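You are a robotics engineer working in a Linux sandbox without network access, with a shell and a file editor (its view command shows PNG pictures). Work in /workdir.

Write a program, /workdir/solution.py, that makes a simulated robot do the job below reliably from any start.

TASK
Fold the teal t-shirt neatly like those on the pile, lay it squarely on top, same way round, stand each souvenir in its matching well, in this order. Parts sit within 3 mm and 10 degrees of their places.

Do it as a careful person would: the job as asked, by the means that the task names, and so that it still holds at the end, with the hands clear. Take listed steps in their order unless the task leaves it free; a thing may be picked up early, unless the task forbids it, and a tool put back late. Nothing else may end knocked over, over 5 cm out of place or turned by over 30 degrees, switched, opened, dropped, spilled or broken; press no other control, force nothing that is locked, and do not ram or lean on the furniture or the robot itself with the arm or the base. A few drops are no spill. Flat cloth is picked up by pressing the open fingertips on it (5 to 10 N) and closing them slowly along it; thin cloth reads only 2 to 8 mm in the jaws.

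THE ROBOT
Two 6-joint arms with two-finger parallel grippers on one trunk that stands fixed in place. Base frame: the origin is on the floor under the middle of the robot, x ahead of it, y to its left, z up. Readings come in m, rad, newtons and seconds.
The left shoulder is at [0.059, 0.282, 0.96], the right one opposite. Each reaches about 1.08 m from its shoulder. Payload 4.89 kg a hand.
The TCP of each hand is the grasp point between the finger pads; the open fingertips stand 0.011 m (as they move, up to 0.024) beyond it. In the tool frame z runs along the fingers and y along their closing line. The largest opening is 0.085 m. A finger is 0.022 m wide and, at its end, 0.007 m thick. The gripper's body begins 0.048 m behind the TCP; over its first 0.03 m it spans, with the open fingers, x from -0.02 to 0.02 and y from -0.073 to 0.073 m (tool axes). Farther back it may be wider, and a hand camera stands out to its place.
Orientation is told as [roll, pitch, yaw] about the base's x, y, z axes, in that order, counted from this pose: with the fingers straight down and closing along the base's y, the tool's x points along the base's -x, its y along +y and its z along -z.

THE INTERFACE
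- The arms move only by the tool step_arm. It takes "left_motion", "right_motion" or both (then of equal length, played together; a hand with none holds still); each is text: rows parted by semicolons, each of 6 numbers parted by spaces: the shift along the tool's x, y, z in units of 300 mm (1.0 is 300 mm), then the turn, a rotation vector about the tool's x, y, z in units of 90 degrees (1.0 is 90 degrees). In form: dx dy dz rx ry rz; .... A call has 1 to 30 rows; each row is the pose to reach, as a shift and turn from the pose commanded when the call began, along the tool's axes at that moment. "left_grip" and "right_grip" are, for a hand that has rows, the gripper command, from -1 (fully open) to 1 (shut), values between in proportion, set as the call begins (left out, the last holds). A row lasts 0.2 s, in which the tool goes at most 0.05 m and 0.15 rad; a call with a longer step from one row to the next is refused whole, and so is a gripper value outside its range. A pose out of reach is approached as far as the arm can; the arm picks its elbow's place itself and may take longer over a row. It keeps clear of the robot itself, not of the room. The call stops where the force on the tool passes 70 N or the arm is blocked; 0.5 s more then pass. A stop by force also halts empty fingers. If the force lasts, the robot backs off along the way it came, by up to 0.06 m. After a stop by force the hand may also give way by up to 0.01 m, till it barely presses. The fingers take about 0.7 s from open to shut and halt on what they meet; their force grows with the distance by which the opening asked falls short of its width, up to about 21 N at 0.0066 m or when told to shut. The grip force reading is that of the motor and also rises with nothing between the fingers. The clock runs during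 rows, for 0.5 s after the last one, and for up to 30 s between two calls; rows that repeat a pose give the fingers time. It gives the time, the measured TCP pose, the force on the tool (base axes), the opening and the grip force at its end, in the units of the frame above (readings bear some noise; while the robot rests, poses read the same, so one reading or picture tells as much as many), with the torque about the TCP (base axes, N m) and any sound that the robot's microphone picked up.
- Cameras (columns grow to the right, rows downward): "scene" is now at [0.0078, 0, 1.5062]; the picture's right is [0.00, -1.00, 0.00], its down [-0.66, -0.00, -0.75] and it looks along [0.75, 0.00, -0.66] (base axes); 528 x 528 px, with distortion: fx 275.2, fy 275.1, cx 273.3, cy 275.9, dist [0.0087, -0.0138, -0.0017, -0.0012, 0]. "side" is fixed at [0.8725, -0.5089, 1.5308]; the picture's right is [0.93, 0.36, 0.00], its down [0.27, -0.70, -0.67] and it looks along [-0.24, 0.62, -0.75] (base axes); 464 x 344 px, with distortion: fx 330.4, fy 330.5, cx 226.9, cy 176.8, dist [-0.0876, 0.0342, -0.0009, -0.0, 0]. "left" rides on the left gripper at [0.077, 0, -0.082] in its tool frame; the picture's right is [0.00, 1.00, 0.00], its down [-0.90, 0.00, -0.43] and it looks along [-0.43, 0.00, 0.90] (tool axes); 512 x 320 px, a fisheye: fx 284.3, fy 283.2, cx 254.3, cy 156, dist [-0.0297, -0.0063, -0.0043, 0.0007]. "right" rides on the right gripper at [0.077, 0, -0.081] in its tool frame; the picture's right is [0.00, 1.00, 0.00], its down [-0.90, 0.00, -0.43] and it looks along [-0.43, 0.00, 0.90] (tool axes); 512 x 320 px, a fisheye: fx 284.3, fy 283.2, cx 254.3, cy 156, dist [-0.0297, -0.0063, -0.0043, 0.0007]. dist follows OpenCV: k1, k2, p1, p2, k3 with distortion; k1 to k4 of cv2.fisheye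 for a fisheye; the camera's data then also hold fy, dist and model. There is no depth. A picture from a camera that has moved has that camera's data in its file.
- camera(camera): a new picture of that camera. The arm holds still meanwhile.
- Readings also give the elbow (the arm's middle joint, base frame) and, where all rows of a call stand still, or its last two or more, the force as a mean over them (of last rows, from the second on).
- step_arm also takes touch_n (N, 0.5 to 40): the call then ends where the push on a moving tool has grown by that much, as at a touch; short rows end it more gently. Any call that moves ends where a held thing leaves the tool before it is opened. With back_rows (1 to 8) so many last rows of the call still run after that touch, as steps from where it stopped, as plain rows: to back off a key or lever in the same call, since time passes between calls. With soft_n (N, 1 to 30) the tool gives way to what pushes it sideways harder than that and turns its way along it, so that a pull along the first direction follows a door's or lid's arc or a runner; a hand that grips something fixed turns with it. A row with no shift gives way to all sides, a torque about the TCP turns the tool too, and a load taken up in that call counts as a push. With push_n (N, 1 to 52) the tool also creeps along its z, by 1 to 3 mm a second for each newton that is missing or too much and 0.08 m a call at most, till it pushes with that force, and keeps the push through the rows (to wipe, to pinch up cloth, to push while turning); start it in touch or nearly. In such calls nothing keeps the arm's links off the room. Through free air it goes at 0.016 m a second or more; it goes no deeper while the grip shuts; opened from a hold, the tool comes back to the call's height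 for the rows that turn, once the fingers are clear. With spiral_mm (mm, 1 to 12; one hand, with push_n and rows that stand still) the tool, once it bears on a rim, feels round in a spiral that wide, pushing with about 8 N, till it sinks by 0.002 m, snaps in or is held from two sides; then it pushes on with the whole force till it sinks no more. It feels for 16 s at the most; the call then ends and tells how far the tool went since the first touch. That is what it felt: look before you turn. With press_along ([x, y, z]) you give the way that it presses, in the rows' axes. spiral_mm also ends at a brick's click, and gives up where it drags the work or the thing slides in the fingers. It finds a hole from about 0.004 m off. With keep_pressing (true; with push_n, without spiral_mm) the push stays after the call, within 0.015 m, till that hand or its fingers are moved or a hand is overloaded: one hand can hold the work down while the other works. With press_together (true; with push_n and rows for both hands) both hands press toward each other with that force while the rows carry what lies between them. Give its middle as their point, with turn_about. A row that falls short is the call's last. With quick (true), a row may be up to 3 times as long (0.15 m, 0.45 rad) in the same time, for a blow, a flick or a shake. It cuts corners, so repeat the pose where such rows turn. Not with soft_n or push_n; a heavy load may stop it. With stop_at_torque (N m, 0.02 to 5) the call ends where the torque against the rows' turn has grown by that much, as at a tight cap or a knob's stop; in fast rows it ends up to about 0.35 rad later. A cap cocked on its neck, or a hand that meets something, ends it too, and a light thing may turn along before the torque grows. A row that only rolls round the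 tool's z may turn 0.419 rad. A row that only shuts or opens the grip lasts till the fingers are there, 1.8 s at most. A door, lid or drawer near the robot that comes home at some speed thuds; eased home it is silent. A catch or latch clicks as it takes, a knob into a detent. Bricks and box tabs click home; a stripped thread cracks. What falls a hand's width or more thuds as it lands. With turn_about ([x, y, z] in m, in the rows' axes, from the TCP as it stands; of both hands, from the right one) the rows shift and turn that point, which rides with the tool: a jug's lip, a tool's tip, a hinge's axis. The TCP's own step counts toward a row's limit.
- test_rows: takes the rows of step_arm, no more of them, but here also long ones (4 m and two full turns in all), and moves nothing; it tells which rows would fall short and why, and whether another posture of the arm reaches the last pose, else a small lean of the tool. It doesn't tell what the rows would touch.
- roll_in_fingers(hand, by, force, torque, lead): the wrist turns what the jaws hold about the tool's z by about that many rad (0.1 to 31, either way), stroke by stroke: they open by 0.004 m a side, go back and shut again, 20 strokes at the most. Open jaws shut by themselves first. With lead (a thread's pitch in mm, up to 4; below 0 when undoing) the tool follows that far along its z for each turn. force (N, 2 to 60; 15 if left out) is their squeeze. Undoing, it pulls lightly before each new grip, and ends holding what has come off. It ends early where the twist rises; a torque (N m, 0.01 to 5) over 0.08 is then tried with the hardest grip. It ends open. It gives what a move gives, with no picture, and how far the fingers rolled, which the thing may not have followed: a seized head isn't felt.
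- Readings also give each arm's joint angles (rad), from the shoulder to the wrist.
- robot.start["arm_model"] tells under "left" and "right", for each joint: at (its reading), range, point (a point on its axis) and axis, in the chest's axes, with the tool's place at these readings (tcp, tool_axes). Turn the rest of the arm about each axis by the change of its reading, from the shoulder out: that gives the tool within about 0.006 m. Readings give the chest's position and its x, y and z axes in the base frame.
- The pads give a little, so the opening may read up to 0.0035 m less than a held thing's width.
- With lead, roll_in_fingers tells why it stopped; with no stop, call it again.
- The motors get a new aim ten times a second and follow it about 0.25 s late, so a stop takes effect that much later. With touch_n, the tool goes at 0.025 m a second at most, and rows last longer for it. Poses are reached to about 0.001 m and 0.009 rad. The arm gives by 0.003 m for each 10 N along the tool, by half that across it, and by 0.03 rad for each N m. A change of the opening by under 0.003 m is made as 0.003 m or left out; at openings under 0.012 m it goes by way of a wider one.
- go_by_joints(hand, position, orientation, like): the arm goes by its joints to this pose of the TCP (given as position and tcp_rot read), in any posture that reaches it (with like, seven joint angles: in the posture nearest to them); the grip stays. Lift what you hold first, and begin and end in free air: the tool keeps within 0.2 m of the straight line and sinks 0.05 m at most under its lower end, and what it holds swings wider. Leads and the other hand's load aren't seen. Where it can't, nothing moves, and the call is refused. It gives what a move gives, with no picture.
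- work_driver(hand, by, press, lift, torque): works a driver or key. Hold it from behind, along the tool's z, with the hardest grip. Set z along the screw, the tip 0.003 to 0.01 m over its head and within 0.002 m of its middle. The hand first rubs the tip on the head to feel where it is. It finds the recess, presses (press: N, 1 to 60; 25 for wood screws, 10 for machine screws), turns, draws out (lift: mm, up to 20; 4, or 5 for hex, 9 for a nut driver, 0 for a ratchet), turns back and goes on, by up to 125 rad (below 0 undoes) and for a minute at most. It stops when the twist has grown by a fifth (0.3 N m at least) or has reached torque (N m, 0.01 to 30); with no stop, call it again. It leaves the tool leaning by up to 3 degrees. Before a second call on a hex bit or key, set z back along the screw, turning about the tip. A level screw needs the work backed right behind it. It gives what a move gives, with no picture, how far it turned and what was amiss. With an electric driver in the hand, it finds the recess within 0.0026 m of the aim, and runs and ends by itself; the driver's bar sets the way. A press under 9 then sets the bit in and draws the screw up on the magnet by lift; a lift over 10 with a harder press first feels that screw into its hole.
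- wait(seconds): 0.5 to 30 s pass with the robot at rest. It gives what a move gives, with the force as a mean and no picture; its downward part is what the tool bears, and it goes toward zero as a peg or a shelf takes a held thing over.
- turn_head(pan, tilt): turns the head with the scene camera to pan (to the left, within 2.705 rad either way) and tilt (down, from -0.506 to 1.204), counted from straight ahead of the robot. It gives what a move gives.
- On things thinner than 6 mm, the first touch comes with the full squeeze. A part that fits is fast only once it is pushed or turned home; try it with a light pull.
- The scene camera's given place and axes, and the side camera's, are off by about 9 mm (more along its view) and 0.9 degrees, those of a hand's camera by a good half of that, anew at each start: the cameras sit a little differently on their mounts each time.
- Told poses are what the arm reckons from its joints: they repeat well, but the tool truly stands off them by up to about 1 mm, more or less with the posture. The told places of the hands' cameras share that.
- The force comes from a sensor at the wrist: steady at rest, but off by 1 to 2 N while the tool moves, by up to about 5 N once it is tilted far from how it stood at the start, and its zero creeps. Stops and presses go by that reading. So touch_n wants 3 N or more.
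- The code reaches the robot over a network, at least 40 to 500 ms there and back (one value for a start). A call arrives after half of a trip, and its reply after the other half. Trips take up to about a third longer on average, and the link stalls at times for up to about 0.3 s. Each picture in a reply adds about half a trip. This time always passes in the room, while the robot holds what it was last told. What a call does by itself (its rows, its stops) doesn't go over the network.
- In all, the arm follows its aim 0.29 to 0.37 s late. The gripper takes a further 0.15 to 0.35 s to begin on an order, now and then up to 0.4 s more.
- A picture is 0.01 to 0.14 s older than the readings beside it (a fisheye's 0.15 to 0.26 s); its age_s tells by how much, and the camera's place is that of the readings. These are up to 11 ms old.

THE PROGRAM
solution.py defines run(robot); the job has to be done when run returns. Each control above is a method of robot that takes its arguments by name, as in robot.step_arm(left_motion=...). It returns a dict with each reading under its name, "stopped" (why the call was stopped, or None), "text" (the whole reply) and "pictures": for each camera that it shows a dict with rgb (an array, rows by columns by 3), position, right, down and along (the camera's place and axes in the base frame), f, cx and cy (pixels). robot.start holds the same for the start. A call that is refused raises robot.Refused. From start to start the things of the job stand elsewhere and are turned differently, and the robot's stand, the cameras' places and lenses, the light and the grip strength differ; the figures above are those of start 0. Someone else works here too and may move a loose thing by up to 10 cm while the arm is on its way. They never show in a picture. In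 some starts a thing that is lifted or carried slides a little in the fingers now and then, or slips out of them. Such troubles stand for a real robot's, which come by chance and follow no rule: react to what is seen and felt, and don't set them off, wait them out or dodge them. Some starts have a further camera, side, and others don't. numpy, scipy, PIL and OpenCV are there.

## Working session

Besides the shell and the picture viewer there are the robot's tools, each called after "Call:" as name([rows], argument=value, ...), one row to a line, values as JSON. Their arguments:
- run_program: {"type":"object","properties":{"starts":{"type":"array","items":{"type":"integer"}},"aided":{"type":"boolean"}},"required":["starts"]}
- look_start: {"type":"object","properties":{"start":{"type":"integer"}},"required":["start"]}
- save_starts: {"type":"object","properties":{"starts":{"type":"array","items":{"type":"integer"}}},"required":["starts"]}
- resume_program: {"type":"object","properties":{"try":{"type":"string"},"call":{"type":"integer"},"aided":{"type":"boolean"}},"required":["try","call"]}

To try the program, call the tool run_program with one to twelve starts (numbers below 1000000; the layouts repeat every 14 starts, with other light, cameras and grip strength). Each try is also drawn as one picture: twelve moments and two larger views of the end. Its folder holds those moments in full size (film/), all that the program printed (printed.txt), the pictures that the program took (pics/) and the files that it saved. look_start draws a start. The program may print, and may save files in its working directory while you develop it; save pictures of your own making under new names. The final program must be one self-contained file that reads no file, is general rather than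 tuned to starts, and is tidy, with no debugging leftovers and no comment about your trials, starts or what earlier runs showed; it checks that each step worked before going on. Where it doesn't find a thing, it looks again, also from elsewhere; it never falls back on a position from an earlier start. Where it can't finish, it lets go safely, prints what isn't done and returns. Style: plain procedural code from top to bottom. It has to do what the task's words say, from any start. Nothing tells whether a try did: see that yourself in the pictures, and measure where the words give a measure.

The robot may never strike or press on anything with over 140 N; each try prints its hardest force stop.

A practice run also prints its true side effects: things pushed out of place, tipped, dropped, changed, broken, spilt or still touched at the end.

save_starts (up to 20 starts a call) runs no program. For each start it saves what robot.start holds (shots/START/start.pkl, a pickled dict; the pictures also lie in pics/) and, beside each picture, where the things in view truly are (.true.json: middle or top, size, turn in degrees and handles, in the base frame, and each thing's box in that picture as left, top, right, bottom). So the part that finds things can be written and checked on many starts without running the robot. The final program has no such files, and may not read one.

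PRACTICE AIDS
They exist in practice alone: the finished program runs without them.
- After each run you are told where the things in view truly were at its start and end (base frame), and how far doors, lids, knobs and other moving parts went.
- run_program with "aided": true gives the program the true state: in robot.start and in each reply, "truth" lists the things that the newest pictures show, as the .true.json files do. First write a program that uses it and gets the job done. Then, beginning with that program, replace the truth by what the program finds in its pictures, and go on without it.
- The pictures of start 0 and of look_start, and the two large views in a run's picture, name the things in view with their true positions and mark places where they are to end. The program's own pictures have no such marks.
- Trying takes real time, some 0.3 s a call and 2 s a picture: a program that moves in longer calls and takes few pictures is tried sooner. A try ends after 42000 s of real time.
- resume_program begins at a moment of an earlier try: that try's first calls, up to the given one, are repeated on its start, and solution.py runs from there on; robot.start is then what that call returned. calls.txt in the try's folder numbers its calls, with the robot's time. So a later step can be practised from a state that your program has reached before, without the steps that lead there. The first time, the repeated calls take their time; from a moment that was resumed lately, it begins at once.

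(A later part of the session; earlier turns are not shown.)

View /workdir/v/a.png

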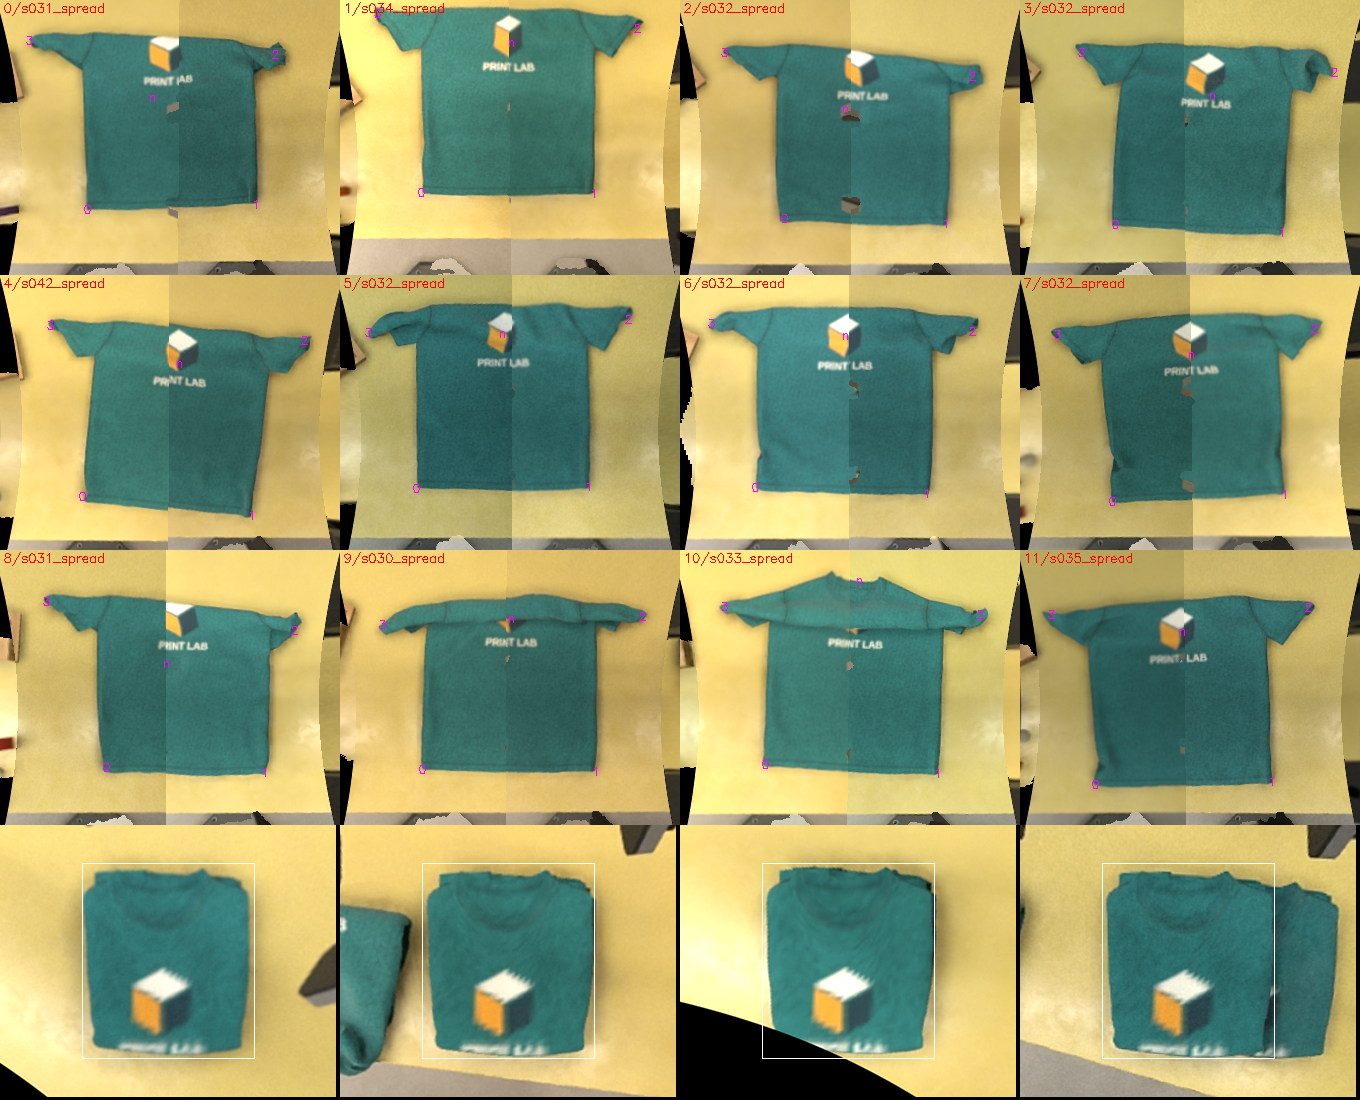

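```bash
cd /workdir; cat src/d_carry.py; cat dev/main_rigid.py
```

```text
# ---------------------------------------------------------------- finding and moving rigid things

VIEWPOINTS = [(0.68, 0.22), (0.68, 0.0), (0.86, 0.3), (0.84, 0.05), (0.66, 0.42), (0.68, -0.22), (0.84, -0.2),
              (0.8, 0.5)]


def make_way(hand):
    """Send the other hand to its rest."""
    other = OTHER[hand]
    if np.linalg.norm(aim(other)[0] - rest_pose(other)[0]) > 0.05:
        travel({other: rest_pose(other)}, 0.9)


def view_from(x, y):
    """A picture of the table from a hand above this place."""
    hand = 'left' if y > -0.1 else 'right'
    make_way(hand)
    spot = vec(x, y, 1.0)
    yaw = 0.5 * outward(hand, spot)
    travel({hand: (spot, down(yaw, max(least_tilt(hand, spot, yaw) or 0, 0.05)))}, 0.9, {hand: WIDE}, settle=2)
    return photo(hand)


def looking_at(hand, point, height, yaw=None, aside=0.3):
    """The steepest pose from which a hand's camera, so high over a point, sees it clear of the fingers."""
    yaw = outward(hand, point) if yaw is None else yaw
    for lean in np.arange(0.2, 1.2, 0.05):
        axes = down(yaw, lean - aside)
        pose = point + (UP - heading(yaw) * np.tan(lean)) * height - axes @ vec(0.077, 0, -0.082), axes
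        if reachable(hand, *pose):
            break
    return pose


def survey(names):
    """Look from one place after another till the named souvenirs, or the stand, have been seen."""
    missing = list(names)
    for x, y in VIEWPOINTS:
        picture = view_from(x, y)
        for name in list(missing):
            found = find_stand(picture) if name == 'stand' else find_souvenir(picture, name)
            if found is not None:
                state[name] = found
                missing.remove(name)
                compare(name)  #D
        if not missing:
            return
    raise Setback('cannot find the ' + ' and the '.join(missing))


def hand_hull(gap):
    """Points on the fingers, the gripper's body and its camera, in tool axes."""
    sections = ((tip_depth(gap), 0.0075, 0.011), (0.005, 0.009, 0.011), (-0.012, 0.014, 0.011), (-0.025, 0.03, 0.015),
                (-0.045, 0.04, 0.02))
    fingers = [(x * half, s * (gap / 2 + y * out), z) for z, out, half in sections
               for s in (-1, 1) for x in (-1, 0, 1) for y in (0, 0.5, 1)]
    body = [(x, y, -0.06) for x in (-0.035, 0, 0.035) for y in (-0.04, 0, 0.04)]
    camera = [(x, y, z) for x, z in ((0.059, -0.07), (0.095, -0.088), (0.082, -0.117), (0.077, -0.079))
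              for y in (-0.02, 0, 0.02)]
    return np.array(fingers + body + camera)


def obstacles(skip):
    """What stands on the table, as rows of x, y, yaw, half length, half width and top."""
    rows = [(*state['stand'], STAND_SIZE[0] / 2, STAND_SIZE[1] / 2, STAND_TOP)] if skip != 'stand' else []
    for name in SOUVENIRS:
        if name != skip:
            shape = resting(name, state[name]['rest'])[0]
            low, high = shape.min(axis=0), shape.max(axis=0)
            middle = placed((low + high) / 2, state[name]['where'], 0)
            rows.append((*middle[:2], state[name]['where'][2], *(high - low)[:2] / 2, state[name]['floor'] + high[2]))
    return np.array(rows + [(x, y, 0, 0.008, 0.008, TABLE + 0.022) for x, y in state['heap']])


def room(points, boxes):
    """How far the points stay clear of the boxes and of the table."""
    x, y = points[:, :1] - boxes[:, 0], points[:, 1:2] - boxes[:, 1]
    cos, sin = np.cos(boxes[:, 2]), np.sin(boxes[:, 2])
    beside = np.maximum(np.abs(x * cos + y * sin) - boxes[:, 3], np.abs(y * cos - x * sin) - boxes[:, 4])
    return min(np.maximum(beside, 2.5 * (points[:, 2:] - boxes[:, 5])).min(), 2.5 * (points[:, 2].min() - TABLE))


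def frame_of(name, spot):
    """Origin and axes of a souvenir at a spot."""
    return level(spot['where'], spot['floor'] + resting(name, spot['rest'])[1]), spin(UP * spot['where'][2]) @ spot['rest']


def middle_of(name, spot):
    origin, axes = frame_of(name, spot)
    return origin + axes @ np.mean(SOUVENIRS[name]['shape'], axis=0)


def carried(pose, before, after):
    """Where a pose gets to when it rides with a frame from `before` to `after`."""
    turn = after[1] @ before[1].T
    return after[0] + turn @ (pose[0] - before[0]), turn @ pose[1]


def grasps(name):
    """Tool poses and widths that take a souvenir between level fingers, the most upright first."""
    part, (origin, axes) = SOUVENIRS[name], frame_of(name, state[name])
    widths = part['widths']
    middle = origin + axes[:, 2] * (part['grip'] + 0.008)
    lowest = state[name]['floor'] + (part['grip'] if state[name]['rest'] is UPRIGHT else 0.003)
    for tilt in (0, 0.15, -0.15, 0.3, -0.3, 0.45, -0.45, 0.6, -0.6, 0.72, -0.72, -0.85, -1.0):
        for k in range(0, 24, 6 if len(widths) == 2 else 1):
            closing, width = axes @ heading(k * np.pi / 12), widths[k // 6 % len(widths)]
            if abs(closing[2]) < 0.05:
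                tool = down(bearing(closing) - np.pi / 2, tilt)
                tip = middle + tool[:, 2] * 0.008
                tip[2] = max(tip[2], lowest + 0.011 * abs(np.sin(tilt)))
                yield tips_at(tip, tool, width), width


def backed(pose, length=0.065):
    """The pose drawn back along the fingers."""
    return pose[0] - pose[1][:, 2] * length, pose[1]


def serves(hand, pose, rise):
    """Whether a hand reaches a pose and so far above it, clear of the table and of the other arm at rest."""
    p, axes = pose
    return SIDE[hand] * p[1] > -0.2 and axes[2, 2] < -0.55 and reachable(hand, p, axes) and reachable(hand, p + UP * rise, axes)


def plan_carry(name, spots):
    """The roomiest and most upright way to take a souvenir to one of the spots (best first), or None."""
    boxes, here, best = obstacles(name), frame_of(name, state[name]), None
    for pick, width in grasps(name):
        tilt = np.arccos(np.clip(-pick[1][2, 2], -1, 1))
        if best and best['score'] > 1.2 - tilt:
            break
        able = [hand for hand in HANDS if serves(hand, pick, 0.03)]
        gap = max(width, 0.028 * (name == 'pawn')) + 0.014
        clear = room(pick[0] + hand_hull(gap) @ pick[1].T, boxes) if able else -1
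        for rank, spot in enumerate(spots if clear > -0.012 else []):
            put = carried(pick, here, frame_of(name, spot))
            for hand in able:
                if serves(hand, put, 0.06):
                    least = min(clear, room(put[0] + hand_hull(width + 0.008) @ put[1].T, boxes), 0.006)
                    rolls = abs(posture(hand, *pick)[3]) + abs(posture(hand, *put)[3])
                    score = 240 * least - tilt - 0.05 * rolls - 0.02 * rank
                    if least > (0.0005 if 'well' in spot else -0.012) and (not best or score > best['score']):
                        best = dict(score=score, hand=hand, pick=pick, put=put, width=width, gap=gap, spot=spot)
            if best and best['spot'] is spot and best['pick'] is pick:
                break
    return best


def free_spots(name, xs, ys, nearest, rest=UPRIGHT, yaws=None):
    """Places on the table with room for a souvenir and the fingers, nearest to a point first."""
    boxes = obstacles(name)
    places = [vec(x, y, TABLE + 0.05) for x in xs for y in ys]
    boxes[:, 5] = 2.0
    places = sorted((p for p in places if room(p[None], boxes) > 0.042), key=lambda p: dist(p, nearest))[:10]
    return [dict(where=vec(p[0], p[1], yaw), rest=rest, floor=TABLE) for p in places
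            for yaw in ([state[name]['where'][2]] if yaws is None else yaws)]


def plan_step(name, spots):
    """A carry to the spots, or else one that stands the souvenir up or brings it where both hands reach."""
    now = state[name]
    plan = plan_carry(name, spots) if now['rest'] is UPRIGHT and now['floor'] == TABLE else None
    middle = np.arange(state['near'] + 0.08, 0.86, 0.025), np.arange(-0.08, 0.36, 0.025)
    turns = np.arange(8) * np.pi / 4
    if now['rest'] is not UPRIGHT:
        plan = plan_carry(name, free_spots(name, *middle, (0.75, 0.15), UPRIGHT, turns))
    if plan is None:
        # A toppled one is laid with its foot away from the robot, so that tilted fingers can stand it up.
        foot = bearing(-now['rest'][:, 2]) if now['rest'] is not UPRIGHT else None
        yaws = now['where'][2] + vec(0.7, -0.7, 0) if foot is None else -foot + vec(0, -0.5, 0.5, -1.2, 1.2)
        plan = plan_carry(name, free_spots(name, *middle, (0.75, 0.05), now['rest'], yaws))
    if plan is None:
        raise Setback('cannot reach the ' + name)
    return plan


def holding(hand, width):
    return abs(opening(hand) - width) < 0.0045


def take(name, plan):
    """Look at a souvenir from close by and grasp it. Returns the tool's pose, or None if that has to be redone."""
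    hand, planned = plan['hand'], frame_of(name, state[name])
    make_way(hand)
    travel({hand: backed(plan['pick'])}, 0.84, {hand: plan['gap']}, settle=2)
    found = find_souvenir(photo(hand), name)
    if found is None:
        relocate(name, hand)
        return None
    if found['misfit'] > 0.0012 > state[name]['misfit'] and dist(middle_of(name, found), middle_of(name, state[name])) < 0.015:
        found = state[name]
    elif len(SOUVENIRS[name]['widths']) == 1 and found['rest'] is UPRIGHT:
        found['where'][2] = state[name]['where'][2]
    elif found['rest'] is UPRIGHT:
        period = np.pi if name == 'house' else np.pi / 2
        found['where'][2] = state[name]['where'][2] + wrap(found['where'][2] - state[name]['where'][2], period)
    state[name] = found
    compare(name)  #D
    seen = frame_of(name, found)
    if np.linalg.norm(seen[0] - planned[0]) > 0.012 or angle_between(seen[1], planned[1]) > 0.35:
        return None
    pick = carried(plan['pick'], planned, seen)
    move({hand: backed(pick, 0.04)}, 0.12)
    if move({hand: pick}, 0.025, touch_n=8):
        grip({hand: 0.0})
        log('took', name, opening(hand), force(hand))  #D
        if holding(hand, plan['width']):
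            return pick
    let_go(hand, plan['gap'])
    return None


def let_go(hand, gap):
    """Open the fingers and draw them back."""
    grip({hand: gap}, 2)
    move({hand: backed(aim(hand))}, 0.2, settle=2)


def bring(hand, name, put, above=0.0):
    """Carry what the hand holds to above a pose, clear of all that stands along the way. Tells if it still holds it."""
    boxes, start, width = obstacles(name), aim(hand), opening(hand)
    way = np.linspace(start[0], put[0], 20)
    passed = [box[5] for box in boxes if min(dist(p, box) for p in way) < 0.06 + np.hypot(box[3], box[4])]
    height = max(passed + [TABLE]) + 0.015 + max(start[0][2] - state[name]['floor'], 0.04)
    travel({hand: raised(hand, put, max(height, put[0][2] + above))}, height, speed=0.22, settle=2)
    return opening(hand) > width - 0.004


def set_down(hand, put):
    """Lower what the hand holds till it bears on something. Returns how far above the pose that was."""
    move({hand: (put[0] + UP * 0.012, put[1])}, 0.12)
    move({hand: (put[0] - UP * 0.005, put[1])}, 0.025, touch_n=4)
    return measured(hand)[0][2] - put[0][2]


def look_at_stand(hand, well=None):
    """Measure the stand anew from where the hand is. Tells whether it was seen, with the named well."""
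    picture = photo(hand)
    where, wells = fit_stand(picture, state['stand'])
    log('stand wells', wells)  #D
    if not (well in wells if well else len(wells) >= max(3 - len(state['seated']), 1)):
        where = find_stand(picture)
    if where is not None:
        where[2] = state['stand'][2] + wrap(where[2] - state['stand'][2])
        state['stand'] = where
        compare('stand')  #D
    for name in state['seated']:
        state[name]['where'] = well_of(name)
    return where is not None


def insert(hand, name, put):
    """Lower a held souvenir into its well, feeling round for the well if it bears on the rim."""
    for _ in range(3):
        before = level(state['stand'], 0), spin(UP * state['stand'][2])
        if not look_at_stand(hand, name):
            return False
        after = level(state['stand'], 0), spin(UP * state['stand'][2])
        put = carried(put, before, after)
        if dist(before[0], after[0]) < 0.01 or not reachable(hand, *put):
            break
        travel({hand: raised(hand, put, aim(hand)[0][2])}, aim(hand)[0][2], speed=0.2, settle=2)
    if not reachable(hand, *put):
        return False
    move({hand: (put[0] + UP * 0.045, put[1])}, 0.15)
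    above = set_down(hand, put)
    log('insert', name, 'above', above, force(hand)); inspect(hand, name)  #D
    if above > 0.003:
        play({hand: [aim(hand)] * 3}, push_n=8, spiral_mm=4, press_along=list(aim(hand)[1].T @ -UP))
        above = measured(hand)[0][2] - put[0][2]
        log('spiral', name, 'above', above, measured(hand)[0] - put[0], force(hand)); inspect(hand, name)  #D
    return above < 0.003


def relocate(name, hand):
    """Find a souvenir again: from where the hand is, from above its last place, or else from all over the table."""
    found = find_souvenir(photo(hand), name)
    if found is None:
        travel({hand: looking_at(hand, level(aim(hand)[0], TABLE), 0.24)}, 0.86, {hand: WIDE}, settle=2)
        found = find_souvenir(photo(hand), name)
    if found is None:
        survey([name])
    else:
        state[name] = found
        compare(name)  #D


def carry(name, spots):
    """One step of a souvenir toward the spots: look, grasp, carry, set down, let go and look again."""
    plan = plan_step(name, spots)
    hand, spot = plan['hand'], plan['spot']
    log('plan', name, hand, plan['score'], 'tilt', [round(np.degrees(np.arccos(min(1, -plan[k][1][2, 2])))) for k in ('pick', 'put')], spot['where'], 'well' in spot)  #D
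    pick = take(name, plan)
    if pick is None:
        return
    put = carried(pick, frame_of(name, state[name]), frame_of(name, spot))
    held = bring(hand, name, put, 0.065 * ('well' in spot))
    inserted = held and 'well' in spot and insert(hand, name, put)
    if held and 'well' in spot and not inserted:
        move({hand: raised(hand, aim(hand), aim(hand)[0][2] + 0.03)}, 0.1)
        held, spot, put = bring(hand, name, pick), state[name], pick
    if not held:
        travel({hand: looking_at(hand, level(aim(hand)[0], TABLE), 0.24)}, 0.86, {hand: WIDE}, settle=2)
    else:
        if not inserted:
            set_down(hand, put)
        let_go(hand, plan['width'] + 0.009)
        state[name] = dict(spot, where=well_of(name) if inserted else spot['where'], misfit=0.002)
    if inserted and not looks_seated(photo(hand), name):
        travel({hand: looking_at(hand, level(well_of(name), STAND_TOP), 0.2)}, 0.86, {hand: WIDE}, settle=2)
        look_at_stand(hand)
        inserted = looks_seated(photo(hand), name)
    if inserted:
        state['seated'].append(name)
    else:
        relocate(name, hand)


def seat(name):
    """Stand a souvenir in its well."""
    for _ in range(7):
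        well, count = well_of(name), {'house': 2, 'cube': 4, 'tower': 4}.get(name, 12)
        yaws = sorted(well[2] + np.arange(count) * 2 * np.pi / count, key=lambda a: abs(wrap(a - state[name]['where'][2])))
        carry(name, [dict(where=vec(*well[:2], yaw), rest=UPRIGHT, floor=STAND_TOP - WELL_DEPTH, well=True) for yaw in yaws])
        if name in state['seated']:
            return
    raise Setback('the %s is not in its well' % name)


def stand_grasp(where, end, yaw, tilt):
    """The tool pose with one finger in the stand's middle well and the other beyond one of its ends."""
    tip = placed(vec(0, end * 0.0425, 0), where, TABLE + 0.0085 + 0.011 * abs(np.sin(tilt)))
    return tips_at(tip, down(where[2] + yaw, tilt), 0.06)


def plan_slide(goal):
    """The hand and the grasp that slide the stand farthest toward the goal, and how far that is."""
    here, boxes, plans = state['stand'], obstacles('stand'), []
    for hand, end, yaw, tilt in product(HANDS, (-1, 1), (0, np.pi), (0, 0.15, -0.15, 0.3, -0.3, 0.45, -0.45)):
        share = -0.1
        for trial in np.linspace(0, 1, 11):
            p, axes = stand_grasp(here + (goal - here) * trial, end, yaw, tilt)
            if not serves(hand, (p, axes), 0.02) or room(p + hand_hull(0.072) @ axes.T, boxes) < 0.003:
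                break
            share = trial
        if share > 0:
            roll = posture(hand, *stand_grasp(here, end, yaw, tilt))[3]
            plans.append((10 * share - abs(tilt) - 0.1 * abs(roll), hand, (end, yaw, tilt), share))
    if not plans:
        raise Setback('cannot reach the stand')
    return max(plans)[1:]


def slide_stand(goal, tolerance):
    """Slide the stand to (x, y, yaw)."""
    for _ in range(6):
        planned = state['stand']
        goal = vec(goal[0], goal[1], planned[2] + wrap(goal[2] - planned[2]))
        if dist(planned, goal) < tolerance and abs(goal[2] - planned[2]) < 10 * tolerance:
            return
        hand, grasp, share = plan_slide(goal)
        log('slide', hand, grasp, share)  #D
        make_way(hand)
        travel({hand: backed(stand_grasp(planned, *grasp), 0.08)}, 0.86, {hand: 0.072}, settle=2)
        if look_at_stand(hand) and dist(state['stand'], planned) < 0.015:
            pick, end = stand_grasp(state['stand'], *grasp), planned + (goal - planned) * share
            move({hand: [backed(pick, 0.04), backed(pick, 0.012)]}, 0.15)
            if move({hand: pick}, 0.025, touch_n=5):
                grip({hand: 0.0})
                log('stand held', opening(hand), force(hand))  #D
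                if holding(hand, 0.059):
                    move({hand: stand_grasp(end, *grasp)}, 0.15, 0.5)
                    state['stand'] = end
            let_go(hand, 0.072)
        if not look_at_stand(hand):
            survey(['stand'])
    raise Setback('the stand will not slide')


def lane_distance(p, a, b):
    """Distance of a point from the stretch between two others."""
    way = np.subtract(b[:2], a[:2])
    share = np.clip(np.subtract(p[:2], a[:2]) @ way / max(way @ way, 1e-9), 0, 1)
    return dist(p, a[:2] + way * share)


def clear_lane(goal, border):
    """Park at the near left every souvenir that is right of the border or in the stand's way to the goal."""
    def in_the_way(p, margin):
        return p[1] < border + margin or lane_distance(p, state['stand'], goal) < 0.11 + margin

    for _ in range(16):
        names = [name for name in SOUVENIRS if in_the_way(state[name]['where'], 0) or state[name]['rest'] is not UPRIGHT]
        if not names:
            return
        name = max(names, key=lambda n: room(level(state[n]['where'], TABLE + 0.02)[None], obstacles(n) + [0, 0, 0, 0, 0, 1]))
        xs, ys = np.arange(state['near'] + 0.05, 1.0, 0.015), np.arange(border + 0.015, state['left'] - 0.04, 0.015)
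        spots = [spot for x in xs for spot in free_spots(name, [x], ys, (x, border)) if not in_the_way(spot['where'], 0.01)]
        carry(name, sorted(spots, key=lambda spot: dist(spot['where'], (state['near'], border + 0.05)))[:12])
    raise Setback('cannot clear the table')


def run(robot):
    state.update(robot=robot, reading=robot.start, mount={}, table_colour={}, seated=[], heap=[])
    state['aim'] = {hand: measured(hand) for hand in HANDS}
    try: job()
    except Exception as e:
        log(traceback.format_exc()); print('FAILED', repr(e))
def job():
    tag('calib')
    move({h: (vec(0.66, 0.3 * SIDE[h], 1.08), down(0, 0.5)) for h in HANDS}, 0.35, 1.3, settle=2)
    for h in HANDS:
        e, ok = mount_error(photo(h), opening(h)); state['mount'][h] = e; log(h, e, ok.mean())
    state['near'], state['left'] = table_edges(photo('scene')); log('edges scene', state['near'], state['left'])
    tag('pile')
    try:
        home = look_at_pile().copy()
        goal = vec(0.73, max(home[1] - 0.06, min(home[1], -0.66)), max(home[2], 0.0) if home[2] < 0.3 else 0.1); home[1] = max(home[1] - 0.22, -0.75)
        drag_pile(goal); look_at_pile(); log('drag error', state['pile'] - goal)
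        tag('pileback'); log('back', push_pile(home, PILE_TOP), state['pile'] - home)
    except Exception as e: log('PILE FAILED', traceback.format_exc())
    tag('survey'); survey(list(SOUVENIRS) + ['stand'])
    rng = np.random.default_rng(int(state['stand'][0] * 1e5))
    for name in rng.choice(['tower', 'vase', 'pawn', 'house'], 2, replace=False):
        tag('topple-' + name)
        try:
            spots = free_spots(name, np.arange(state['near'] + 0.08, 0.85, 0.03), np.arange(0.0, 0.36, 0.03), (rng.uniform(0.65, 0.85), rng.uniform(0.1, 0.36)), UPRIGHT, [rng.uniform(-3, 3)])
            plan = plan_carry(name, spots); pick = plan and take(name, plan)
            if not pick: continue
            put = carried(pick, frame_of(name, state[name]), frame_of(name, plan['spot'])); hand = plan['hand']
            bring(hand, name, put)
            for a in rng.permutation([0.85, -0.85]):
                P = (put[0] + UP * 0.012, put[1] @ spin(LEFT * a))
                if reachable(hand, *P): break
            move({hand: P}, 0.15); let_go(hand, 0.06); relocate(name, hand)
        except Setback as e: log('topple failed', e)
    for name in SOUVENIRS:
        tag('seat-' + name)
        try: seat(name)
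        except Setback as e: print(e); log(e)
    travel({h: rest_pose(h) for h in HANDS}, 0.9)
    print('seated', state['seated'], state['reading']['t'])
```

```bash
cd /workdir; cat src/b_vision.py | sed -n 1,175p; grep -h "see pile" runs/01[0-4]_start*/log.txt | head -0; for d in runs/01[1-4]_start*; do grep -m1 "see pile" $d/log.txt | sed "s|^|$d |"; done | cut -c1-100 | sort -t_ -k2 | awk '{print $1,$5,$6,$7}' | tail -32
```

```text
# ---------------------------------------------------------------- cameras

def photo(camera):
    """A new picture, with a hand camera's place corrected and the colours prepared."""
    picture = dict(call('camera', camera=camera)['pictures'][camera])
    keep(camera, picture)  #D
    return prepared(camera, picture, measured(camera) if camera in HANDS else None)


def prepared(camera, picture, tool):
    picture['axes'] = np.c_[picture['right'], picture['down'], picture['along']]
    picture['tool'] = tool
    if camera in state['mount']:
        picture = remounted(picture, state['mount'][camera])
    logs = np.log(cv2.GaussianBlur(picture['rgb'].astype(np.float32), (0, 0), 0.8) + 6)
    red, blue, light = logs[..., 0] - logs[..., 1], logs[..., 2] - logs[..., 1], logs[..., 1]
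    table = (blue < -0.3) & (blue > -0.85) & (red > -0.05) & (red < 0.3) & (light > 4.2)
    if table.sum() > 3000 or camera not in state['table_colour']:
        state['table_colour'][camera] = [np.median(channel[table]) for channel in (red, blue, light)]
    picture['red'], picture['blue'], picture['light'] = (
        channel - base for channel, base in zip((red, blue, light), state['table_colour'][camera]))
    return picture


def remounted(picture, error):
    """The picture's data with the camera shifted and turned on its hand."""
    tool = picture['tool'][1]
    return dict(picture, position=picture['position'] + tool @ error[:3], axes=spin(tool @ error[3:]) @ picture['axes'])


def project(picture, points):
    """Pixels of points."""
    x, y, z = np.moveaxis((np.asarray(points, float) - picture['position']) @ picture['axes'], -1, 0)
    k = picture['dist']
    if picture['model'] == 'fisheye':
        r = np.maximum(np.hypot(x, y), 1e-9)
        t = np.minimum(np.arctan2(r, z), 1.5)
        scale = t * np.polyval([k[3], k[2], k[1], k[0], 1], t * t) / r
        u, v = x * scale, y * scale
    else:
        x, y = x / np.maximum(z, 1e-3), y / np.maximum(z, 1e-3)
        r2 = np.minimum(x * x + y * y, 3.0)
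        scale = np.polyval([k[4], k[1], k[0], 1], r2)
        u = x * scale + 2 * k[2] * x * y + k[3] * (r2 + 2 * x * x)
        v = y * scale + k[2] * (r2 + 2 * y * y) + 2 * k[3] * x * y
    return np.stack([picture['f'] * u + picture['cx'], picture['fy'] * v + picture['cy']], -1)


def rays(picture, pixels):
    """Directions of view of pixels."""
    pixels = np.asarray(pixels, float).reshape(-1, 2)
    flat = (pixels - [picture['cx'], picture['cy']]) / [picture['f'], picture['fy']]
    k = np.asarray(picture['dist'], float)
    if picture['model'] == 'fisheye':
        t = r = np.maximum(np.linalg.norm(flat, axis=1), 1e-9)
        for _ in range(8):
            t = r / np.polyval([k[3], k[2], k[1], k[0], 1], t * t)
        local = np.c_[flat * (np.sin(t) / r)[:, None], np.cos(t)]
    else:
        local = np.c_[cv2.undistortPoints(flat[:, None], np.eye(3), k)[:, 0], np.ones(len(flat))]
        local /= np.linalg.norm(local, axis=1)[:, None]
    return local @ picture['axes'].T


def on_level(picture, pixels, z):
    """Where the pixels' rays meet the level plane at the height z."""
    d = rays(picture, pixels)
    return picture['position'] + d * ((z - picture['position'][2]) / np.minimum(d[:, 2], -1e-3))[:, None]


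def sample(image, pixels, outside=0.0):
    """Image values at an array of pixel places."""
    flat = pixels.reshape(-1, pixels.shape[-2], 2).astype(np.float32)
    values = cv2.remap(image.astype(np.float32), flat, None, cv2.INTER_LINEAR, borderValue=outside)
    return values.reshape(pixels.shape[:-1])


def blobs(mask, least):
    """The connected patches of a mask, largest first."""
    count, labels, stats, _ = cv2.connectedComponentsWithStats(mask.astype(np.uint8), connectivity=4)
    order = sorted(range(1, count), key=lambda i: -stats[i, 4])
    return [labels == i for i in order if stats[i, 4] >= least]


def morph(mask, operation, size):
    kernel = cv2.getStructuringElement(cv2.MORPH_ELLIPSE, (size, size))
    return cv2.morphologyEx(mask.astype(np.uint8), operation, kernel) > 0


def at_border(mask):
    return mask[[0, -1]].any() or mask[:, [0, -1]].any()


def pixels_of(mask):
    return np.argwhere(mask)[:, ::-1].astype(float)


def solve(misses, start, guess, spread, tolerance, rounds=4):
    """Robust least squares: parameters near `guess` (by `spread`) that make the misses small."""
    values = np.array(start, float)
    for _ in range(rounds):
        miss = misses(values)
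        slopes = np.stack([(misses(values + step) - miss) * 100 for step in np.diag(spread) / 100], axis=1)
        weighted = slopes.T / (1 + (miss / tolerance) ** 2)
        values -= spread * np.linalg.solve(weighted @ slopes + np.eye(len(values)),
                                           weighted @ miss + (values - guess) / spread)
    return values


def normals_of(points, onward):
    """Unit normals in the picture, to the left of the way from `points` to `onward`."""
    along = (onward - points) / np.linalg.norm(onward - points, axis=1)[:, None]
    return along[:, ::-1] * [1, -1]


def edge_fit(image, outline, start, guess, spread, reaches, least):
    """Move an outline onto the image's edges.

    outline(values) gives pixels on the edges and pixels a little onward, with the light side to the left.
    Returns the values and, for each point of the outline, whether it lies on an edge.
    """
    values = start
    for reach in reaches:
        points, onward = outline(values)
        normals = normals_of(points, onward)
        steps = np.arange(-reach - 1, reach + 1.01, 0.25)
        profile = sample(image, points[:, None] + normals[:, None] * steps[:, None], np.nan)
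        slope, steps = np.nan_to_num(profile[:, 8:] - profile[:, :-8]), steps[4:-4]
        weight = np.maximum(slope - 0.6 * slope.max(axis=1, keepdims=True), 0)
        weight *= np.abs(steps - steps[slope.argmax(axis=1), None]) < 2.5
        edges = points + normals * (weight @ steps / np.maximum(weight.sum(axis=1), 1e-9))[:, None]
        seen = slope.max(axis=1) > least

        def misses(trial):
            return ((outline(trial)[0] - edges) * normals).sum(axis=1) * seen

        values = solve(misses, values, guess, spread, 0.4 * reach)
    return values, seen & (np.abs(misses(values)) < 1.2)


def finger_edges(gap):
    """Points on the fingertips' outline as the hand camera sees it, and points a little onward, in tool axes."""
    tip, x0, x1, points, onward = tip_depth(gap) + 0.0012, 0.0081, -0.0119, [], []
    for s in (-1, 1):
        inner, outer = s * (gap / 2 + 0.0003), s * (gap / 2 + 0.008)
        edges = [((x1, inner, tip - 0.028), (x1, inner, tip - 0.005), 8),
                 ((x1 + 0.003, inner, tip), (x0 - 0.003, inner, tip), 8),
                 ((x0, inner + s * 0.0015, tip), (x0, outer - s * 0.0015, tip), 12),
                 ((x0, outer, tip - 0.002), (x0, outer, tip - 0.008), 4)]
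        for a, b, count in edges:
            points.append(np.linspace(a, b, count))
            onward.append(points[-1] + s * unit(np.subtract(b, a)) * 0.001)
    return np.vstack(points), np.vstack(onward)


def mount_error(picture, gap):
    """How the hand camera sits off its told place, from where it sees its own fingertips."""
    p, axes = picture['tool']
    points, onward = (p + local @ axes.T for local in finger_edges(gap))
    image = cv2.GaussianBlur(picture['rgb'][..., 0].astype(np.float32), (0, 0), 0.6)

    def outline(error):
        moved = remounted(picture, error)
        return project(moved, points), project(moved, onward)

    guess, spread = np.zeros(6), vec(0.004, 0.004, 0.004, 0.004, 0.004, 0.004)
    told, side = outline(guess)[0], 2 * normals_of(*outline(guess))
    shifts = np.mgrid[-40:41, -32:33].reshape(2, -1).T[:, None]
    contrast = np.minimum(sample(image, told + side + shifts) - sample(image, told - side + shifts), 70)
    best = contrast.reshape(len(shifts), 2, -1).sum(axis=2).argmax(axis=0)
    found = told + np.repeat(shifts[best, 0], len(told) // 2, axis=0)
    start = solve(lambda error: (outline(error)[0] - found).ravel() / 4, guess, guess, spread, 50)
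    return edge_fit(image, outline, start, guess, spread, (5, 3, 2), 15)

runs/012_start0 [0.8869, -0.5071, -0.5749]
runs/012_start1 [0.8293, -0.6132, -0.2392]
runs/014_start10 [0.873, -0.6197, 0.2122]
runs/014_start11 [0.8095, -0.7074, 0.214]
runs/013_start11 [0.8094, -0.7075, 0.2172]
runs/012_start11 [0.8094, -0.707, 0.2147]
runs/012_start13 [0.8584, -0.6039, -0.3998]
runs/014_start2 [0.8467, -0.6138, 0.4458]
runs/013_start2 [0.8472, -0.6137, 0.4443]
runs/012_start2 [0.8467, -0.6144, 0.4446]
runs/014_start3 [0.7809, -0.6165, 0.1497]
runs/012_start3 [0.784, -0.6144, 0.1481]
runs/014_start4 [0.8559, -0.5759, 0.119]
runs/012_start4 [0.8565, -0.5754, 0.1249]
runs/014_start5 [0.8575, -0.6384, 0.2954]
runs/012_start5 [0.8578, -0.6384, 0.297]
runs/012_start6 [0.8344, -0.5206, -0.4687]
runs/014_start7 [0.7495, -0.7371, 0.1715]
runs/014_start8 [0.7478, -0.5318, 0.1843]
runs/014_start9 [0.8538, -0.4914, 0.5537]
runs/012_start9 [0.8538, -0.4912, 0.5539]
```

```bash
cd /workdir; mkdir -p old; cp -r src old/src014; cp dev/main_cloth.py old/; grep -h "shove\|back " runs/012_start{0,1,2,13}/log.txt | cut -c1-170 | head -40; grep -n "def fit_silhouette" -A28 src/c_things.py; grep -n "def top_view" -A14 src/*.py; grep -n "def table_edges" -A25 src/*.py; sed -n 1,30p src/c_things.py
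```

```text
[23.6|75] shove 3 0.0693 -0.5087 [0.0, 0.0, 0.0, 0.0] left [0.2171, -0.0693, -0.2171, 0.0693]
[30.3|121] shoved [-0.6, 0.1, -0.6]
[35.4|134] shove 0 0.0738 -0.246 [0.0, 0.0, 0.0, 0.0] left [0.196, -0.0091, -0.196, 0.0091]
[41.8|148] shoved [-1.6, -0.5, -0.2]
[46.1|160] shove 0 0.0318 -0.1062 [0.0, 0.0, 0.0, 0.0] left [0.1344, -0.0233, -0.1344, 0.0233]
[51.7|170] shoved [-1.8, -0.2, 0.2]
[56.1|180] shove 3 0.0264 -0.0647 [0.0, 0.0, 0.0, 0.0] left [0.1133, -0.0264, -0.1133, 0.0264]
[62.4|191] shoved [0.4, -0.1, -0.2]
[67.6|201] shove 0 0.1051 0.0414 [0.0, 0.0, 0.0, 0.0043] left [0.1171, -0.0042, -0.1171, 0.0042]
[74.0|212] shoved [-1.8, -0.4, 1.0]
[78.5|223] shove 0 0.0266 -0.0232 [0.0146, 0.0, 0.0, 0.0043] left [0.0266, -0.0055, -0.0266, 0.0055]
[84.1|233] shoved [-2.2, -0.5, 1.3]
[88.5|243] PILE FAILED Traceback (most recent call last):
[17.9|54] shove 3 0.0593 -0.1978 [0.0, 0.0, 0.0, 0.0] left [0.1002, -0.0822, -0.1002, 0.0822]
[23.2|69] shoved [1.2, 4.7, 3.2]
[27.6|82] shove 3 0.0322 0.0144 [0.0, 0.0, 0.0, 0.0] left [0.0996, -0.0322, -0.0996, 0.0322]
[33.0|95] shoved [0.3, 3.8, -0.5]
[37.6|107] shove 0 0.0906 0.0361 [0.0, 0.0, 0.0, 0.0088] left [0.1026, -0.0088, -0.1026, 0.0088]
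[43.4|124] shoved [1.2, 1.1, -0.2]
[47.5|136] shove 3 0.0136 -0.0392 [0.0122, 0.0, 0.0, 0.0088] left [0.0241, -0.0136, -0.0241, 0.0136]
[52.9|149] shoved [0.8, 3.8, 0.1]
[57.3|162] shove 0 0.0261 0.0198 [0.0122, 0.0, 0.0, 0.0079] left [0.0261, 0.001, -0.0261, -0.001]
[62.7|175] shoved [0.7, 1.2, -0.3]
[66.8|188] PILE FAILED Traceback (most recent call last):
[18.8|57] shove 3 0.0619 0.2064 [0.0, 0.0, 0.0, 0.0] left [0.0351, -0.1228, -0.0351, 0.1228]
[24.3|70] shoved [0.2, 2.1, 2.5]
[28.4|81] shove 3 0.0255 0.0849 [0.0, 0.0, 0.0, 0.0] left [0.0431, -0.0729, -0.0431, 0.0729]
[33.6|92] shoved [-1.1, 1.6, 0.3]
[37.9|103] shove 3 0.0466 0.052 [0.0, 0.0, 0.0, 0.0] left [0.0441, -0.0586, -0.0441, 0.0586]
[43.1|115] shoved [-1.1, 2.3, 2.4]
[47.3|127] shove 3 0.0228 0.0647 [0.0, 0.0, 0.0, 0.0106] left [0.0489, -0.0228, -0.0489, 0.0228]
[52.6|139] shoved [-0.3, 1.6, 0.1]
[56.9|150] shove 0 0.0425 0.0444 [0.0, 0.0, 0.0, 0.0113] left [0.0545, -0.0008, -0.0545, 0.0008]
[62.1|161] shoved [-1.2, 0.0, 0.3]
[66.2|170] shove 0 0.0232 -0.055 [0.0114, 0.0, 0.0, 0.0113] left [0.0232, -0.0059, -0.0232, 0.0059]
[71.3|179] shoved [-1.6, 0.2, 0.0]
[75.4|187] shove 3 0.0132 -0.0624 [0.0109, 0.0, 0.0, 0.0113] left [-0.0003, -0.0132, 0.0003, 0.0132]
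[80.5|196] shoved [0.0, 0.0, 0.0]
[84.6|204] PILE FAILED Traceback (most recent call last):
[14.5|46] shove 3 0.0569 -0.3199 [0.0, 0.0, 0.0, 0.0] left [0.14, -0.0569, -0.14, 0.0569]
127:def fit_silhouette(picture, patch, shape, z, yaws):
128-    """(misfit in m, (x, y, yaw)) of a convex shape on the level z whose silhouette is the patch."""
129-    ways = np.array([heading(a)[:2] for a in np.arange(24) * np.pi / 12]).T
130-    pixels = pixels_of(patch)
131-    reach = (pixels @ ways).max(axis=0)
132-    middle = on_level(picture, pixels.mean(axis=0), z + np.mean(shape, axis=0)[2])[0]
133-
134-    def misses(values):
135-        return (project(picture, placed(shape, values, z + 0.0014)) @ ways).max(axis=0) + values[3] - reach
136-
137-    fits = []
138-    for yaw in yaws:
139-        guess = vec(middle[0], middle[1], yaw, -0.6)
140-        values = solve(misses, guess, guess, vec(0.02, 0.02, 1.0, 0.25), max(1.5, np.sqrt(len(pixels)) / 30), 5)
141-        misfit = np.sqrt(np.mean(misses(values) ** 2) + 0.25 * (values[3] - guess[3]) ** 2)
142-        fits.append((misfit * np.linalg.norm(middle - picture['position']) / picture['f'], tuple(values[:3])))
143-    return min(fits)
144-
145-
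146-def resting(name, rest):
147-    """A souvenir's hull as it rests in the attitude `rest`, and how far that lifts the middle of its foot."""
148-    shape = np.array(SOUVENIRS[name]['shape']) @ rest.T
149-    return shape - UP * shape[:, 2].min(), -shape[:, 2].min()
150-
151-
152-def patches_of(picture, name):
153-    """The patches in a picture that have a souvenir's colour and about its size."""
154-    cloth = teal(picture)
155-    for patch in (p for mask in masks_of(picture, name) for p in blobs(morph(mask, cv2.MORPH_OPEN, 3), 50)[:20]):
src/c_things.py:52:def top_view(picture, image, box, step, z):
src/c_things.py-53-    """An image as it lies on the level plane z, and the places of the cells. box is (x0, x1, y0, y1)."""
src/c_things.py-54-    xs, ys = np.arange(box[0], box[1], step), np.arange(box[2], box[3], step)
src/c_things.py-55-    places = np.stack(np.broadcast_arrays(xs[:, None], ys[None], z), -1)
src/c_things.py-56-    return sample(image, project(picture, places)), places
src/c_things.py-57-
src/c_things.py-58-
src/c_things.py-59-def fit_stand(picture, guess):
src/c_things.py-60-    """The stand's (x, y, yaw) near a guess, by the rims of its empty wells, and the names of the wells that fit."""
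src/c_things.py-61-    def rims(names):
src/c_things.py-62-        points = well_rims(names)
src/c_things.py-63-        return lambda where: [project(picture, placed(p, where, STAND_TOP)) for p in points]
src/c_things.py-64-
src/c_things.py-65-    names = [name for name in SOUVENIRS if name not in state['seated']]
src/c_things.py-66-    outline, points = rims(names), well_rims(names)[0]
src/c_things.py:211:def table_edges(picture):
src/c_things.py-212-    """The table's near edge (x) and its left end (y)."""
src/c_things.py-213-    bare = (np.abs(picture['red']) < 0.09) & (np.abs(picture['blue']) < 0.2) & (picture['light'] > -0.8)
src/c_things.py-214-    view, places = top_view(picture, bare, (0.4, 1.0, -0.3, 0.8), 0.003, TABLE)
src/c_things.py-215-    top = blobs(morph(view > 0.5, cv2.MORPH_OPEN, 5), 100)[0]
src/c_things.py-216-    near = [places[top[:, j], j, 0].min() for j in range(top.shape[1]) if top[:, j].any() and abs(places[0, j, 1]) < 0.3]
src/c_things.py-217-    left = [places[i, top[i], 1].max() for i in range(top.shape[0]) if top[i].any() and 0.62 < places[i, 0, 0] < 0.9]
src/c_things.py-218-    return np.median(near), np.percentile(left, 60)
src/c_things.py-219-

# ---------------------------------------------------------------- the stand and the souvenirs

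def block(x, y, *heights):
    return [(a * x / 2, b * y / 2, z) for z in heights for a in (-1, 1) for b in (-1, 1)]


def turned(*rings):
    return [(r * np.cos(a), r * np.sin(a), z) for r, z in rings for a in np.arange(16) * np.pi / 8]


STAND_SIZE, STAND_TOP, WELL_DEPTH = (0.096, 0.144), TABLE + 0.014, 0.006
UPRIGHT = np.eye(3)

# shape: corners of the hull, from the middle of the foot. widths: across x and y, or one for a round part.
# grip: height of the fingertips. well, hole: middle and size in the stand. falls: how it lies when toppled.
SOUVENIRS = {
    'house': dict(shape=block(0.036, 0.024, 0, 0.0225) + block(0.036, 0, 0.036), widths=(0.036, 0.024), grip=0.012,
                  well=(0, 0), hole=(0.0375, 0.0255), falls=[(1.571, 0, 0), (0, 1.571, 0)]),
    'cube': dict(shape=block(0.023, 0.023, 0, 0.025) + block(0.025, 0.025, 0.001, 0.024), widths=(0.025, 0.025),
                 grip=0.012, well=(0.0225, 0.045), hole=(0.0265, 0.0265), falls=[]),
    'vase': dict(shape=turned((0.010, 0), (0.013, 0.015), (0.013, 0.020), (0.009, 0.046)), widths=(0.026,),
                 grip=0.012, well=(0.0225, -0.045), hole=(0.0215,), falls=[(1.571, 0, 0)]),
    'pawn': dict(shape=turned((0.0135, 0), (0.0135, 0.005), (0.0105, 0.037), (0.006, 0.0405), (0, 0.044)),
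                 widths=(0.020,), grip=0.024, well=(-0.0225, 0.045), hole=(0.0295,), falls=[(1.68, 0, 0)]),
    'tower': dict(shape=block(0.016, 0.016, 0, 0.040) + block(0, 0, 0.054), widths=(0.016, 0.016), grip=0.022,
                  well=(-0.0225, -0.045), hole=(0.0175, 0.0175), falls=[(1.571, 0, 0)]),
}
```

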